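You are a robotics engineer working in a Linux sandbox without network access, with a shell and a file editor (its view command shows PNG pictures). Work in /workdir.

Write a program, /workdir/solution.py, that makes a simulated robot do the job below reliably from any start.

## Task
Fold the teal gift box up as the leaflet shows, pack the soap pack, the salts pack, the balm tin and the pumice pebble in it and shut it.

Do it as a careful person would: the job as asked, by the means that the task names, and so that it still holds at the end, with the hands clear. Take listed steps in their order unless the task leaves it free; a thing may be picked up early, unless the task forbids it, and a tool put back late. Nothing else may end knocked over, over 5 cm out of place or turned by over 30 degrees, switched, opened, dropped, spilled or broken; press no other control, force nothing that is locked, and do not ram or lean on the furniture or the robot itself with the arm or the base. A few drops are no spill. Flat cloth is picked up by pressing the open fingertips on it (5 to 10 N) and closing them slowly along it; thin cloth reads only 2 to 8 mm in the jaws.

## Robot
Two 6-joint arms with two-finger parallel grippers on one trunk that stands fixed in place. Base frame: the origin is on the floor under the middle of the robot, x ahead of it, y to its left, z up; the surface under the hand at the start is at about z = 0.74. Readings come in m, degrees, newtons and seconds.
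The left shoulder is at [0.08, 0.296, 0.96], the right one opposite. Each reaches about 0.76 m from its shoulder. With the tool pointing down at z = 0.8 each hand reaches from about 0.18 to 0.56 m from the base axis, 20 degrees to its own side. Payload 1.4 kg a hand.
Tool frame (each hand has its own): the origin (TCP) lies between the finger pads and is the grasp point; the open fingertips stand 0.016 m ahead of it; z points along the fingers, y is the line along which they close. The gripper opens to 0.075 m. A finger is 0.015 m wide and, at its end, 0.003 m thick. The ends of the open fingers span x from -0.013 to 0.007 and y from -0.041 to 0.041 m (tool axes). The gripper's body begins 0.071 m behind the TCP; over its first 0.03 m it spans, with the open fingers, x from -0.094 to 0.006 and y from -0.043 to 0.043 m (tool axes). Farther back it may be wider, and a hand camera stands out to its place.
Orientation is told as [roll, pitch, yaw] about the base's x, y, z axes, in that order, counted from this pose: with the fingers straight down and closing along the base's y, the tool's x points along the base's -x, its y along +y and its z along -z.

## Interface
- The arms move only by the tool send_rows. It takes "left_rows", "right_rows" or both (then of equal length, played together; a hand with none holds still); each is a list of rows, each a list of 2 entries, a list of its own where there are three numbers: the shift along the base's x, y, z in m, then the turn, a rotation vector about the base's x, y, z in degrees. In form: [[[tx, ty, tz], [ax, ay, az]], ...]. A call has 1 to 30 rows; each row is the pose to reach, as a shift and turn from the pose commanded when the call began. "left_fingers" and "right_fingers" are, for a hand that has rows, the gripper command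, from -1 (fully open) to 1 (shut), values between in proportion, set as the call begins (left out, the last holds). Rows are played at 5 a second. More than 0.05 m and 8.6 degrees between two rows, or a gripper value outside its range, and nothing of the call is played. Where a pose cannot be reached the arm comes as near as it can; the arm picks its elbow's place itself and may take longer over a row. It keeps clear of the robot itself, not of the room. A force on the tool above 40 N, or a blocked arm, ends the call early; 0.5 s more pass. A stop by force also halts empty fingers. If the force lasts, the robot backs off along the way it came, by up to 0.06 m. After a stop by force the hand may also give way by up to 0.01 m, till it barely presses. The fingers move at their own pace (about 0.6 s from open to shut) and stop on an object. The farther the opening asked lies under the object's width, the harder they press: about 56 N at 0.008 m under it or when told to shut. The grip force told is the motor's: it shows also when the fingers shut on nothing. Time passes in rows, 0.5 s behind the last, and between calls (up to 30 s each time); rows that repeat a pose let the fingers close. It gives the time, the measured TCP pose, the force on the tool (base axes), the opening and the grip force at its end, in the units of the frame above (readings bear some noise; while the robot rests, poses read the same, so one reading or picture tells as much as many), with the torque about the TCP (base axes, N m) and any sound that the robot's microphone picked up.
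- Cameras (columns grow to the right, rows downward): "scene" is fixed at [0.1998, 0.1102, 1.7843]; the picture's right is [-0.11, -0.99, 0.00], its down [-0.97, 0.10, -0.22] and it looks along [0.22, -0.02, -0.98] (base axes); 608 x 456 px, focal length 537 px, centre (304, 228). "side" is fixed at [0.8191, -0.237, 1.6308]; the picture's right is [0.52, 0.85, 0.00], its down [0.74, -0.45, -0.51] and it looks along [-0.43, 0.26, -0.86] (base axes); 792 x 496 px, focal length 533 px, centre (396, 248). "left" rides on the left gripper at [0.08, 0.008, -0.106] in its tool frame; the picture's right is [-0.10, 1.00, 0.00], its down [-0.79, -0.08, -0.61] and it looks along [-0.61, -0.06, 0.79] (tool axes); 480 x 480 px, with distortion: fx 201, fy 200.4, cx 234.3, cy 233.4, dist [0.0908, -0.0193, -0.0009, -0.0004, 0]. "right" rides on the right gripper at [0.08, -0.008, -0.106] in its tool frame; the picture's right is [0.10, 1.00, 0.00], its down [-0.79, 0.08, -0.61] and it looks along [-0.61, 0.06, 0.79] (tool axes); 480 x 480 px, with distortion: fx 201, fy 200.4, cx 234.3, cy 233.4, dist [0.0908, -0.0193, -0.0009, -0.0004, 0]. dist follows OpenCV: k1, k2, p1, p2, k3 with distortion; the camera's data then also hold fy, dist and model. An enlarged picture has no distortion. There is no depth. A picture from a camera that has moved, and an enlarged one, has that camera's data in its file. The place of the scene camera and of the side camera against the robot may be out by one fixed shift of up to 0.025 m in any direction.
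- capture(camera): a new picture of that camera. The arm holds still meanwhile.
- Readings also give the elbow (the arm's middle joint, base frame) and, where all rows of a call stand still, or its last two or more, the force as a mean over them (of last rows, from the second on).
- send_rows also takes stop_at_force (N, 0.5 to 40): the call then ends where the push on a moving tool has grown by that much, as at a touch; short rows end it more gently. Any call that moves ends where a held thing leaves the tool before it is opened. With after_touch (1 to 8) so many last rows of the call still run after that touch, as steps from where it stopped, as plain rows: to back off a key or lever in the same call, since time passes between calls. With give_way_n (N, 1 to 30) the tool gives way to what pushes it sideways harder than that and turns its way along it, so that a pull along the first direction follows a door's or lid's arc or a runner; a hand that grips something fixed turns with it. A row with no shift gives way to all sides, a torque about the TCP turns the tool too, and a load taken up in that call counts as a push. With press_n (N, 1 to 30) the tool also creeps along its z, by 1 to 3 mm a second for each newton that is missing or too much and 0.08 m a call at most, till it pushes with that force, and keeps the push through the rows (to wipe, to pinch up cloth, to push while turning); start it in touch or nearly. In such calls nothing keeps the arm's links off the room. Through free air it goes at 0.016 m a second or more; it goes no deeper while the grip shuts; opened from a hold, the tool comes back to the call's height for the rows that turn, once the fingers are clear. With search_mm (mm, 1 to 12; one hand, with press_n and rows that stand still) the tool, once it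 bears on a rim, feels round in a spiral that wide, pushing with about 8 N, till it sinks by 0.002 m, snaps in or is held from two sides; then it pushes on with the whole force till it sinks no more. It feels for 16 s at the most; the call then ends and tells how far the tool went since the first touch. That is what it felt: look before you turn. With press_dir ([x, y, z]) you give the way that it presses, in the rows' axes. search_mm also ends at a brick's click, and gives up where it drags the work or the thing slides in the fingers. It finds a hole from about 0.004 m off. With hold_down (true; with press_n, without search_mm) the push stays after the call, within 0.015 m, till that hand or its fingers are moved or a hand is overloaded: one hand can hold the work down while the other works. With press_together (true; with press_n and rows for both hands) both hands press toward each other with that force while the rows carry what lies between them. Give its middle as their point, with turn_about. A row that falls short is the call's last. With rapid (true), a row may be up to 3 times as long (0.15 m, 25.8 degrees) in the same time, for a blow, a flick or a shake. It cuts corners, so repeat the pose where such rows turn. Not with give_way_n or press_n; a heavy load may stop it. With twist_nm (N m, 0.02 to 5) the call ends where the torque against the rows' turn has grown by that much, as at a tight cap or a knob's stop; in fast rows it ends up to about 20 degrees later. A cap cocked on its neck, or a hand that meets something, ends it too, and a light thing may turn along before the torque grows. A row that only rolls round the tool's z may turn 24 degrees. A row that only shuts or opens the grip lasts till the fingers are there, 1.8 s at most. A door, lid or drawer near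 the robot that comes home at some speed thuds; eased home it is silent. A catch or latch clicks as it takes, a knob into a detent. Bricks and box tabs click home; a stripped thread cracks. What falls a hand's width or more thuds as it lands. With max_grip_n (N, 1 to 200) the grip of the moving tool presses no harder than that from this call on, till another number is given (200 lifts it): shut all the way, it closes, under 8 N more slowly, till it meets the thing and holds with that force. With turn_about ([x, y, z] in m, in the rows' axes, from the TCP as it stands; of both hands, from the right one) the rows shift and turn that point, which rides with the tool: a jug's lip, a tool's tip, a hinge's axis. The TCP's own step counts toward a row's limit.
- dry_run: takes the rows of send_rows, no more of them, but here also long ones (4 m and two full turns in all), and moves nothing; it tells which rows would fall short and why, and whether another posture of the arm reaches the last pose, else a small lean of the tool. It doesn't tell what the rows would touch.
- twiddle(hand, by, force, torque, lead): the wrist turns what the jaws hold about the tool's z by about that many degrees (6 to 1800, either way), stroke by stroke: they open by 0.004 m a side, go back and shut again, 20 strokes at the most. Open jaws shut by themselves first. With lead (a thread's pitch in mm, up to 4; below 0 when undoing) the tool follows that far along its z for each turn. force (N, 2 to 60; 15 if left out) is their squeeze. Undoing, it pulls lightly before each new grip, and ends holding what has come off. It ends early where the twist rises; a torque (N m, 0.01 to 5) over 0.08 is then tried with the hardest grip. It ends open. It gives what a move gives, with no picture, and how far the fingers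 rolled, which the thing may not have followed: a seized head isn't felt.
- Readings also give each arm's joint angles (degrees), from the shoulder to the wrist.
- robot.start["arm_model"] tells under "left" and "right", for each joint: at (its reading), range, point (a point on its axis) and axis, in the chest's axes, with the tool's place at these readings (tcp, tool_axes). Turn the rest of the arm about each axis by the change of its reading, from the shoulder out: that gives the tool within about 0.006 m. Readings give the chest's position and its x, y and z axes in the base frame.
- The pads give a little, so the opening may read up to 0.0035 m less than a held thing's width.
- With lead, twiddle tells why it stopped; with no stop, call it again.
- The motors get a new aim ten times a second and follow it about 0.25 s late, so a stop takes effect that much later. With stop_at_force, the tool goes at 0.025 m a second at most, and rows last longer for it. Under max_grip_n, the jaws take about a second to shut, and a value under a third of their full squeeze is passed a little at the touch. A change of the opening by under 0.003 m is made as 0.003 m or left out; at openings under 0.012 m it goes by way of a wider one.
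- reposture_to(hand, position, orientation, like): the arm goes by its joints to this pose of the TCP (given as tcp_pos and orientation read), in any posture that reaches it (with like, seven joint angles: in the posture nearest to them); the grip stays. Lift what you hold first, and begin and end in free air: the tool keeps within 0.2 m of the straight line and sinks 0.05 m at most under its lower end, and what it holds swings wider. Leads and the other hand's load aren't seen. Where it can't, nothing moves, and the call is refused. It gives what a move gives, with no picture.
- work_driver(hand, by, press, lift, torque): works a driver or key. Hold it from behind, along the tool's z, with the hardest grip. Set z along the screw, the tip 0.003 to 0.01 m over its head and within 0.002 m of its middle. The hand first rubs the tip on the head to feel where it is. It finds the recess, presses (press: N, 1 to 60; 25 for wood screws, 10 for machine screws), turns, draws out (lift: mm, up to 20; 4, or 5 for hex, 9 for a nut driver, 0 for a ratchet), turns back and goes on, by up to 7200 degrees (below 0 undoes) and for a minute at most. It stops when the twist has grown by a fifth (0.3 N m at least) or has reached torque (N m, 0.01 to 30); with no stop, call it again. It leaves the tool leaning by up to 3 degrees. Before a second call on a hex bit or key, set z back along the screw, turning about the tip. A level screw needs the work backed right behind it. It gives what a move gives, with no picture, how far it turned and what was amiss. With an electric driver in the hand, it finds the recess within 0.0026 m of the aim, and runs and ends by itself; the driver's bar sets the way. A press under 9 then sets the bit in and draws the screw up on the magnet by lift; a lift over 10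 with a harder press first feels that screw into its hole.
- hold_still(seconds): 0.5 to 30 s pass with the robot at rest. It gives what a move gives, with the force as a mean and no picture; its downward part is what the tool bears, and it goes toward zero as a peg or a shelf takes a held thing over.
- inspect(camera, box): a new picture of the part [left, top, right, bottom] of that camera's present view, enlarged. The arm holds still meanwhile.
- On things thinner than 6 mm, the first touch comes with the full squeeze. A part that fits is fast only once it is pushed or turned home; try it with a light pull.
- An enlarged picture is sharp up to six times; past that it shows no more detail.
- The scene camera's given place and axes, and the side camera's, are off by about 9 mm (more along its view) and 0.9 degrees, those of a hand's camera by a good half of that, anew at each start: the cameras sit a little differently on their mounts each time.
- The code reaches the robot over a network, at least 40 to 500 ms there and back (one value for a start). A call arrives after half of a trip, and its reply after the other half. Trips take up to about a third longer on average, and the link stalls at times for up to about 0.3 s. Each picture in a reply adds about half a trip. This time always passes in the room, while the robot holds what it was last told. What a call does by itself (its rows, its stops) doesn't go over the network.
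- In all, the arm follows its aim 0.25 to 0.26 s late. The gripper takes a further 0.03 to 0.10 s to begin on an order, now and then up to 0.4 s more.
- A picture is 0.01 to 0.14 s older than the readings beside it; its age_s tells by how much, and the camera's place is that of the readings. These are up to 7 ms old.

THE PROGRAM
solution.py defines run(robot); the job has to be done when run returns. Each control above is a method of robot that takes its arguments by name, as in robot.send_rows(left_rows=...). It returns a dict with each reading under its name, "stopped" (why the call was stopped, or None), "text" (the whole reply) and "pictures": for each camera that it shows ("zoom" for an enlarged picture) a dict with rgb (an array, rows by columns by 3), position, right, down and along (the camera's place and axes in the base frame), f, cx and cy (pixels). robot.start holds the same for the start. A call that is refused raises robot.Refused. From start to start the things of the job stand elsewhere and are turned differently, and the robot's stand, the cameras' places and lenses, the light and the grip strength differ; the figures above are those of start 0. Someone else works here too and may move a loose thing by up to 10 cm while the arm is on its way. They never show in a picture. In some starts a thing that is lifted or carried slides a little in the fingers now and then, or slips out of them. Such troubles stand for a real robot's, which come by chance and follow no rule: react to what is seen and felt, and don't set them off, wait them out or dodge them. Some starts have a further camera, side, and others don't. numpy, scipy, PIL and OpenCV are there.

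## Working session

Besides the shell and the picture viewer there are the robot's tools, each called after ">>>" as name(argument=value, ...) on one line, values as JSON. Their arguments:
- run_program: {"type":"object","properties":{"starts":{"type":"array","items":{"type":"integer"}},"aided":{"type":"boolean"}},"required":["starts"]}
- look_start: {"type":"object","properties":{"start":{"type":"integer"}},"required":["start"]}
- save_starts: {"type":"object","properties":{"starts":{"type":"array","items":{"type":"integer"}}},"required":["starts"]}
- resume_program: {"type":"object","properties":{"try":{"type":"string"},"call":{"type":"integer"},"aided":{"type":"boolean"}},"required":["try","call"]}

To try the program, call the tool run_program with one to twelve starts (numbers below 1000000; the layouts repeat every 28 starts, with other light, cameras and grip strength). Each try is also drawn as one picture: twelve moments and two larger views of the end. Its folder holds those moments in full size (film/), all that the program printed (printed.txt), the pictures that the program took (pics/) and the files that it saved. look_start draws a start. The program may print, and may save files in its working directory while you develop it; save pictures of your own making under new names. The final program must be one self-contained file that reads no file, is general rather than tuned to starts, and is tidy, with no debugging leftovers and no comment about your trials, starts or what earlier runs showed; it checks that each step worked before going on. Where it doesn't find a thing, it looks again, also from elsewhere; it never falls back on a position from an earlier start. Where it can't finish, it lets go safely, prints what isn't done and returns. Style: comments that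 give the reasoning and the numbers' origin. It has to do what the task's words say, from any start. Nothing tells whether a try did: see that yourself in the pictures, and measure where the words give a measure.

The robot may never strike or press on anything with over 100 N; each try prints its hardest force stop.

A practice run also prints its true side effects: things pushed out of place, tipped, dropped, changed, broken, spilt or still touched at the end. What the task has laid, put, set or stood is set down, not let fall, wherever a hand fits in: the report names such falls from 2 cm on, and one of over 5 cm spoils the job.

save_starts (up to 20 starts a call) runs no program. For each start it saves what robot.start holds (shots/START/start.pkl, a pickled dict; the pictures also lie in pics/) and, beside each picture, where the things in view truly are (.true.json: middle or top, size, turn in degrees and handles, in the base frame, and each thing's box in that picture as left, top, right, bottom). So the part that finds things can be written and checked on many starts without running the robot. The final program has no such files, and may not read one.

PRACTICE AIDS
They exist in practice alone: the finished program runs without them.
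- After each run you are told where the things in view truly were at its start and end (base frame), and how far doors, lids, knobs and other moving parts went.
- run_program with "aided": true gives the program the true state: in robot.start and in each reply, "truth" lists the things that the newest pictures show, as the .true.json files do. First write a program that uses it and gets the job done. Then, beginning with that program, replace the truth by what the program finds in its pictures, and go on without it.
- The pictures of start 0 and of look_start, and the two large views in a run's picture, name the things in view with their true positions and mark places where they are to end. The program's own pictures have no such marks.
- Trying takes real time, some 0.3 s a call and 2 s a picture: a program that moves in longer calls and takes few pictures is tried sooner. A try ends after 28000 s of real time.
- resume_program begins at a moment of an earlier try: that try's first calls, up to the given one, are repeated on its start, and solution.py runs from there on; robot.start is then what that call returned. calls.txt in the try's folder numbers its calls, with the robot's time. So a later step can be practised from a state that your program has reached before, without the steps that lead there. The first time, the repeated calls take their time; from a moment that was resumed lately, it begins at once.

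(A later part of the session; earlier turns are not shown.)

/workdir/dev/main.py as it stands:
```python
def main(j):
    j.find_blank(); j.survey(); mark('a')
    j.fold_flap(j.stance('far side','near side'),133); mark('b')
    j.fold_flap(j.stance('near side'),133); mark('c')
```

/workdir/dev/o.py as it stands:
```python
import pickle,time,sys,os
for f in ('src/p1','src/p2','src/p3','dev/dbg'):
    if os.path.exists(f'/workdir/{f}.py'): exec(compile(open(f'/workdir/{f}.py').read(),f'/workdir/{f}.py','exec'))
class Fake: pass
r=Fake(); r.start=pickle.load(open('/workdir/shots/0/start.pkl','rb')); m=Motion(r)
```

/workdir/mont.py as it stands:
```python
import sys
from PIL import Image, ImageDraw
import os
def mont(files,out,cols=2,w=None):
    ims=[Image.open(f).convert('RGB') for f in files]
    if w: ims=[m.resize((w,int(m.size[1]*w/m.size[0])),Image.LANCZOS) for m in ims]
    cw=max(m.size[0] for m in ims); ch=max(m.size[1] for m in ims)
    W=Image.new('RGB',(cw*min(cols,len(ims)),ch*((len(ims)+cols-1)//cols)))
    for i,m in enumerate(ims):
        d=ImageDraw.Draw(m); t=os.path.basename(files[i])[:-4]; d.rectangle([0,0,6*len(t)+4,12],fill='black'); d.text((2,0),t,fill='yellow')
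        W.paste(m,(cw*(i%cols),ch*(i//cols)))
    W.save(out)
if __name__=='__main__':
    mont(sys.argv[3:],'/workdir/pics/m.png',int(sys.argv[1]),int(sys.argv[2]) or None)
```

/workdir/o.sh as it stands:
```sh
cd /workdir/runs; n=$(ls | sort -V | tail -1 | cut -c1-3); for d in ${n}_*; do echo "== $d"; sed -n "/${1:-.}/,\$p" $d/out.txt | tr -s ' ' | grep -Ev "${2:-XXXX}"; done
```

```bash
cd /workdir && ./o.sh 'MARK a'
```

```text
== 040_start0
MARK a 16 T27
16 flap inner wall left c[ 22. 139.5] f[-1. -0.] lean -12 -3..55 
19 down w75 g0 t-2 I(-2 -2) 
20 pinch w51 g0 t-3 I(3 -1) 
21 rock w38 g0 t54 I(-1 1) iw19/0
26 down w73 g0 t-2 I(-3 -3) wt0/9 iw19/10
27 pinch w50 g16 t-2 I(3 -1) iw20/10
28 rock w40 g11 t55 I(5 -2) wt2/9 iw79/10
 >> 29 stopped in row 3 (left hand): the held thing left the tool
34 grasp w2 g56 t-1 I(0 18) fw5/0 wt9/20 iw74/22
36 carried [410.8 113.9 -0.6] to [400. 115. 0.] B[ 2 -4 1] wt8/47 iw74/47
38 carried [415.9 115.5 -2.4] to [400. 115. 0.] B[-2 -4 1] iw73/49
40 carried [413.7 118.2 -2.7] to [400. 115. 0.] B[-2 -8 2] wt8/51 iw73/51
43 free w74 g0 t-0 I(-14 67) B[-1 -3 0] wt1/14 iw42/31
43 flap far side left c[101.5 50. ] f[-0. 1.] lean 0 -3..60 
46 down w69 g0 t-3 I(-11 -10) 
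 >> 47 stopped in row 2 (left hand): the force on the tool passed its limit at 40 N 
47 pinch w47 g1 t-3 I(3 -6) 
48 rock w32 g0 t51 I(-5 -15) 
53 down w70 g0 t-2 I(-5 -10) 
54 pinch w49 g12 t-2 I(5 -9) 
 >> 55 stopped in row 12 (left hand): the force on the tool passed its limit at 40 N 
55 rock w44 g0 t26 I(6 -2) fs5/1
60 down w70 g0 t-3 I(-6 -9) wt1/13 iw42/32 fs6/6
61 pinch w48 g15 t-2 I(6 -9) 
62 rock w43 g12 t51 I(-6 -14) fs61/6
68 grasp w2 g56 t-3 I(-10 15) fs85/35
69 over w2 g56 t41 I(-16 7) fs130/35
73 free w75 g0 t-2 I(-40 61) B[-6 -5 0] fs68/72
MARK b 73 T146
73 flap near side left c[-101.5 50. ] f[0. 1.] lean 0 -3..45 
 >> 76 left hand out of reach, : row 7 (row 7: the arm would meet the robot's body; short by 0.005 m and 1.0 degrees)
76 down w69 g0 t1 I(10 -6) wt1/14 iw42/31 fs68/70
 >> 77 stopped in row 6 (left hand): the force on the tool passed its limit at 47 N 
77 pinch w47 g0 t-2 I(6 -0) 
78 rock w33 g0 t45 I(4 -3) 
 >> 83 left hand out of reach, : row 15 (row 15: the arm would meet the robot's body; short by 0.006 m and 1.0 degrees)
83 down w70 g0 t-1 I(4 -5) 
 >> 84 stopped in row 6 (left hand): the force on the tool passed its limit at 46 N 
84 pinch w46 g0 t-3 I(4 -1) 
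85 rock w32 g0 t44 I(5 -3) 
90 down w69 g0 t-1 I(2 -6) 
91 pinch w47 g0 t-3 I(1 -3) 
92 rock w33 g0 t43 I(-2 -3) 
97 down w70 g0 t-2 I(-1 -5) 
98 pinch w50 g14 t-2 I(3 -4) 
99 rock w44 g9 t45 I(2 -3) ns48/-1
 >> 100 stopped in row 3 (left hand): the held thing left the tool
104 down w70 g0 t-2 I(-4 -4) ns21/20
105 pinch w45 g9 t-2 I(3 -3) 
106 rock w41 g9 t45 I(1 -3) ns72/20
112 grasp w2 g56 t-5 I(-22 38) ns82/36
113 over w2 g56 t42 I(-30 28) ns132/36
117 free w75 g0 t-1 I(-39 61) B[-6 -3 -1] ns70/70
MARK c 117 T230
== 040_start15
MARK a 15 T23
15 flap inner wall left c[-22. 139.5] f[-1. -0.] lean -24 -3..55 
18 down w75 g0 t-1 I(-3 -2) 
19 pinch w52 g6 t-2 I(4 -2) 
 >> 20 stopped in row 19 (left hand): the held thing left the tool
20 rock w37 g0 t56 I(-0 8) wt4/0 iw24/0
26 grasp w2 g50 t-3 I(-5 34) fw7/0 wt12/16 iw68/15
28 carried [441.7 104.3 0.4] to [437. 105. 0.] B[-9 -2 1] wt12/53 iw69/53
30 carried [442.9 100.4 0.9] to [437. 105. 0.] B[-10 2 0] wt12/51 iw69/51
32 carried [442.6 99.9 1. ] to [437. 105. 0.] B[-11 2 0] wt12/53 iw70/53
35 LOST 0.35 wt2/53 iw39/53
36 free w75 g0 t-1 I(-10 63) B[-14 4 0] wt2/10 iw39/30
36 flap far side left c[101.5 50. ] f[ 0. -1.] lean -12 -3..60 
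39 down w69 g0 t-3 I(-16 -7) 
40 pinch w50 g12 t-2 I(-3 -4) 
41 rock w44 g12 t54 I(-8 -11) wt1/10 iw36/30 fs58/-0
46 down w70 g0 t-2 I(-7 -5) iw30/31 fs28/29
47 pinch w42 g11 t-2 I(-1 -4) fs30/29
 >> 48 stopped in row 19 (left hand): the arm was blocked
48 rock w35 g3 t56 I(-5 1) fs94/29
 >> 49 stopped in row 1 (left hand): the held thing left the tool
54 grasp w2 g50 t-1 I(-5 11) fs87/51
55 over w2 g50 t42 I(-14 4) fs131/51
59 free w75 g0 t0 I(-34 66) B[-14 1 0] fs69/68
MARK b 59 T108
59 flap near side left c[-101.5 50. ] f[-0. -1.] lean 24 -20..45 
 >> 62 stopped in row 10 (left hand): the arm was blocked (hand on something outside)
62 down w70 g0 t-20 I(-7 5) fs69/67
63 pinch w45 g4 t-19 I(3 -3) 
64 rock w31 g0 t45 I(-6 4) wt-4/10 iw7/30
 >> 69 stopped in row 18 (left hand): the force on the tool passed its limit at 45 N 
69 down w70 g1 t-20 I(-3 4) wt-0/10 iw17/30 ns-0/-4
70 pinch w46 g4 t-18 I(6 -2) 
71 rock w31 g0 t45 I(-3 4) wt-3/10 iw3/30
75 LOST 0.00 iw10/30 ns2/-4
 >> 77 stopped in row 18 (left hand): the force on the tool passed its limit at 43 N 
77 down w70 g0 t-20 I(-5 4) wt-0/10 iw15/30
78 pinch w44 g4 t-19 I(4 -2) 
79 rock w30 g0 t45 I(-4 5) wt-3/10 iw3/30
83 LOST 0.00 iw8/30
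 >> 85 stopped in row 18 (left hand): the force on the tool passed its limit at 41 N 
85 down w70 g1 t-20 I(-5 5) wt-0/9 iw14/30
86 pinch w45 g4 t-17 I(11 -2) 
87 rock w32 g0 t46 I(1 5) wt-3/9 iw2/30
91 LOST 0.00 iw6/30
 >> 93 stopped in row 18 (left hand): the force on the tool passed its limit at 44 N 
93 down w70 g3 t-18 I(-0 6) wt-1/8 iw14/30
 >> 94 stopped in row 6 (left hand): the force on the tool passed its limit at 47 N 
94 pinch w46 g8 t-16 I(22 5) 
 >> 95 stopped in row 5 (left hand): the force on the tool passed its limit at 45 N 
95 rock w43 g7 t-15 I(25 6) 
99 LOST 0.02 wt-2/8 iw5/30
102 grasp w0 g39 t0 I(4 11) wt-1/7 iw14/30 ns-0/75
105 free w75 g0 t-0 I(-12 55) B[-19 4 0] wt-1/4
 >> 106 stopped in row 5 (left hand): the force on the tool passed its limit at 41 N 
106 down w70 g0 t-11 I(8 18) 
 >> 107 stopped in row 6 (left hand): the force on the tool passed its limit at 50 N 
107 pinch w45 g0 t-10 I(25 10) 
 >> 108 stopped in row 5 (left hand): the force on the tool passed its limit at 52 N 
108 rock w32 g0 t-10 I(35 8) 
112 LOST 0.00 wt3/4 iw25/31
115 grasp w0 g38 t1 I(27 12) iw22/25 fs68/68 ns-0/39
118 free w75 g0 t2 I(-3 46) B[-18 7 1] 
 >> 119 stopped in row 13 (left hand): the force on the tool passed its limit at 43 N 
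119 down w70 g0 t-1 I(56 1) fs?/68
120 pinch w45 g1 t1 I(72 -9) fs68/68
 >> 121 left hand out of reach, : row 19 (row 19: joint 4 at its end (1 is at the shoulder); short by 0.003 m and 1.0 degrees)
121 rock w31 g0 t20 I(81 -3) 
 >> 122 left hand out of reach, : row 3 (row 3: the arm can't take that pose from this posture; short by 0.008 m and 1.0 degrees)
 >> 122 stopped in row 3 (left hand): the force on the tool passed its limit at 54 N 
 >> 123 left hand out of reach, : row 1 (row 1: joint 4 at its end (1 is at the shoulder); short by 0.023 m and 5.0 degrees)
 >> 124 left hand out of reach, : row 1 (row 1: joint 4 at its end (1 is at the shoulder); short by 0.031 m and 7.0 degrees)
125 LOST 0.03 fs?/68
 >> 127 stopped in row 12 (left hand): the force on the tool passed its limit at 40 N 
127 down w69 g0 t-3 I(59 4) ns-0/24
 >> 128 stopped in row 6 (left hand): the force on the tool passed its limit at 41 N 
128 pinch w34 g1 t-0 I(74 -1) 
 >> 129 stopped in row 7 (left hand): the force on the tool passed its limit at 43 N 
129 rock w22 g1 t1 I(83 0) 
133 LOST 0.14 fw2/0 iw23/23 fs68/68
, in run
 try: main(j)
 ~~~~^^^
 File "solution.py", line 1150, in main
 j.fold_flap(j.stance('near side'),133); mark('c')
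 ~~~~~~~~~~~^^^^^^^^^^^^^^^^^^^^^^^^^^^
 File "solution.py", line 1076, in fold_flap
 radius, top = self.seize(flap), min(90 + flap.last, most)
 ~~~~~~~~~~^^^^^^
 File "solution.py", line 1066, in seize
 raise GiveUp(f"the {flap.name} does not come up from the table")
<run_path>.GiveUp: the near side does not come up from the table

== 040_start25
MARK a 16 T25
16 flap inner wall left c[-22. 139.5] f[-1. -0.] lean -12 -3..60 
19 down w74 g0 t-2 I(-10 -8) 
20 pinch w52 g8 t-2 I(0 -6) 
21 rock w42 g15 t54 I(1 -4) wt2/0 iw55/0
 >> 22 stopped in row 3 (left hand): the held thing left the tool
26 down w73 g0 t-2 I(-9 -7) wt-0/12 iw26/13
27 pinch w45 g4 t-3 I(0 -6) wt4/12 iw35/13
28 rock w31 g0 t53 I(-1 -5) wt10/12 iw99/13
34 grasp w2 g55 t-1 I(1 8) fw3/0 wt6/23 iw79/29
36 carried [426.8 20.6 -1.5] to [429. 25. 0.] B[ 2 -2 1] wt6/43 iw79/45
38 carried [427.4 22.3 -1. ] to [429. 25. 0.] B[ 2 -2 0] 
41 free w75 g0 t-1 I(-29 68) B[0 0 0] wt1/20 iw51/34
41 flap far side left c[101.5 50. ] f[ 0. -1.] lean -12 -3..60 
44 down w69 g0 t-3 I(-13 -10) 
45 pinch w49 g11 t-2 I(-3 -10) 
 >> 46 stopped in row 17 (left hand): the force on the tool passed its limit at 40 N 
46 rock w35 g0 t39 I(-2 -2) fs4/-0
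51 down w69 g0 t-4 I(-10 -9) iw40/35 fs4/5
52 pinch w48 g10 t-3 I(2 -9) fs7/5
 >> 53 stopped in row 19 (left hand): the arm was blocked
53 rock w42 g0 t52 I(-0 2) fs44/5
 >> 54 stopped in row 1 (left hand): the held thing left the tool
58 down w69 g0 t-3 I(-11 -10) wt-1/19 fs28/29
59 pinch w40 g3 t-2 I(-1 -10) fs36/29
 >> 60 stopped in row 9 (left hand): the held thing left the tool
60 rock w27 g2 t20 I(3 -3) fs75/29
66 grasp w2 g55 t-2 I(-10 6) fs86/53
67 over w2 g55 t41 I(-12 0) fs130/53
71 free w75 g0 t-1 I(-36 63) B[-2 -1 0] wt-1/21 iw39/34 fs70/69
MARK b 71 T128
71 flap near side right c[-101.5 0. ] f[-0. -1.] lean -36 -20..50 
 >> 75 right hand out of reach, : row 14 (row 14: the arm would meet the robot's body; short by 0.009 m and 2.0 degrees)
75 down w71 g4 t-22 I(-6 -6) wt-1/7 iw39/35
 >> 76 right hand out of reach, : row 1 (row 1: the arm would meet the robot's body; short by 0.004 m and 1.0 degrees)
 >> 76 stopped in row 2 (right hand): the force on the tool passed its limit at 42 N 
76 pinch w44 g1 t-25 I(-12 4) 
77 rock w36 g18 t48 I(-16 7) ns75/0
83 grasp w2 g56 t-1 I(-1 24) iw40/34 ns88/37
84 over w2 g55 t45 I(-12 13) ns134/37
88 free w75 g0 t0 I(-37 56) B[-4 -2 -1] ns70/69
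MARK c 88 T167
== 040_start5
MARK a 16 T24
16 flap inner wall left c[-22. 139.5] f[-1. -0.] lean 0 -3..55 
19 down w74 g0 t-2 I(-7 -7) 
20 pinch w53 g12 t-3 I(1 -6) 
21 rock w42 g15 t53 I(1 -4) wt2/0 iw56/0
 >> 22 stopped in row 3 (left hand): the held thing left the tool
26 down w73 g0 t-2 I(-7 -8) wt0/13 iw27/14
27 pinch w45 g6 t-3 I(2 -6) iw31/14
28 rock w30 g0 t52 I(-2 -5) wt13/13 iw96/14
34 grasp w2 g55 t-2 I(-2 10) fw3/0 wt7/23 iw78/27
36 carried [375.5 84.7 0.1] to [376. 90. 0.] B[4 2 0] wt6/44 iw78/44
39 free w75 g0 t-2 I(-31 65) B[2 3 1] wt1/22 iw49/30
39 flap far side left c[101.5 0. ] f[-0. 1.] lean 0 -3..60 
42 down w69 g0 t-3 I(-8 -8) 
43 pinch w50 g15 t-2 I(1 -6) 
44 rock w44 g9 t52 I(-7 -11) fs57/-0
49 down w70 g0 t-3 I(-7 -8) fs27/28
50 pinch w41 g7 t-2 I(4 -5) fs32/28
51 rock w36 g9 t52 I(-7 -11) fs92/28
 >> 52 stopped in row 4 (left hand): the held thing left the tool
57 grasp w2 g55 t-1 I(-3 10) fs86/55
58 over w2 g55 t40 I(-17 1) fs127/55
62 free w74 g0 t0 I(-37 62) B[-1 4 0] fs68/70
MARK b 62 T117
62 flap near side right c[-101.5 50. ] f[-0. -1.] lean -36 -10..50 
 >> 66 right hand out of reach, : row 6 (row 6: the arm would meet the robot's body; short by 0.013 m and 2.0 degrees)
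66 down w70 g0 t-11 I(-14 5) wt1/18 iw49/32
 >> 67 right hand out of reach, : row 1 (row 1: the arm would meet the robot's body; short by 0.033 m and 6.0 degrees)
67 pinch w46 g2 t-13 I(-7 4) 
 >> 68 right hand out of reach, : row 5 (row 5: the arm would meet the robot's body; short by 0.006 m and 1.0 degrees)
 >> 68 stopped in row 6 (right hand): the arm was blocked
68 rock w46 g14 t-13 I(-9 5) 
 >> 69 stopped in row 4 (right hand): the held thing left the tool
 >> 73 stopped in row 21 (right hand): the arm was blocked (hand on something outside)
73 down w70 g0 t-11 I(-11 1) 
 >> 74 stopped in row 6 (right hand): the held thing left the tool
74 pinch w36 g0 t-10 I(2 1) 
75 rock w38 g12 t49 I(-8 2) ns60/3
81 grasp w2 g54 t-2 I(-6 34) wt1/16 ns86/30
82 over w2 g54 t43 I(-26 23) ns132/30 nfe-2/0
86 free w75 g0 t-0 I(-36 55) B[-1 0 -1] wt1/17 ns69/67
MARK c 86 T168
```

```bash
cd /workdir
cd runs/040_start15; ls v*; cd ../..; python3 mont.py 4 400 runs/040_start15/v0{35lost,32,61,67,75lost,76}.jpg runs/040_start0/v0{24,31}.jpg
```

```text
v017.jpg
v024.jpg
v028.jpg
v030.jpg
v032.jpg
v035lost.jpg
v036.jpg
v038.jpg
v045.jpg
v052.jpg
v059.jpg
v061.jpg
v068.jpg
v075lost.jpg
v076.jpg
v083lost.jpg
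v084.jpg
v091lost.jpg
v092.jpg
v099lost.jpg
v100.jpg
v105.jpg
v112lost.jpg
v113.jpg
v118.jpg
v125lost.jpg
v126.jpg
v133lost.jpg
v134.jpgTraceback (most recent call last):
  File "/workdir/mont.py", line 14, in <module>
    mont(sys.argv[3:],'/workdir/pics/m.png',int(sys.argv[1]),int(sys.argv[2]) or None)
    ~~~~^^^^^^^^^^^^^^^^^^^^^^^^^^^^^^^^^^^^^^^^^^^^^^^^^^^^^^^^^^^^^^^^^^^^^^^^^^^^^^
  File "/workdir/mont.py", line 5, in mont
    ims=[Image.open(f).convert('RGB') for f in files]
         ~~~~~~~~~~^^^
    fp = builtins.open(filename, "rb")
FileNotFoundError: [Errno 2] No such file or directory: 'runs/040_start15/v067.jpg'
```

View /workdir/pics/m.png

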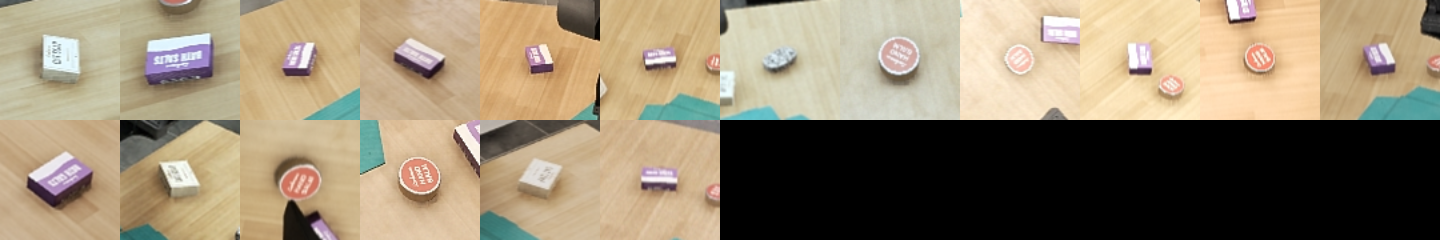

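```bash
cd /workdir && python3 mont.py 4 400 runs/040_start15/v0{35lost,32,61,68,75lost,76}.jpg runs/040_start15/v0{24,45}.jpg
```

```text
(no output)
```

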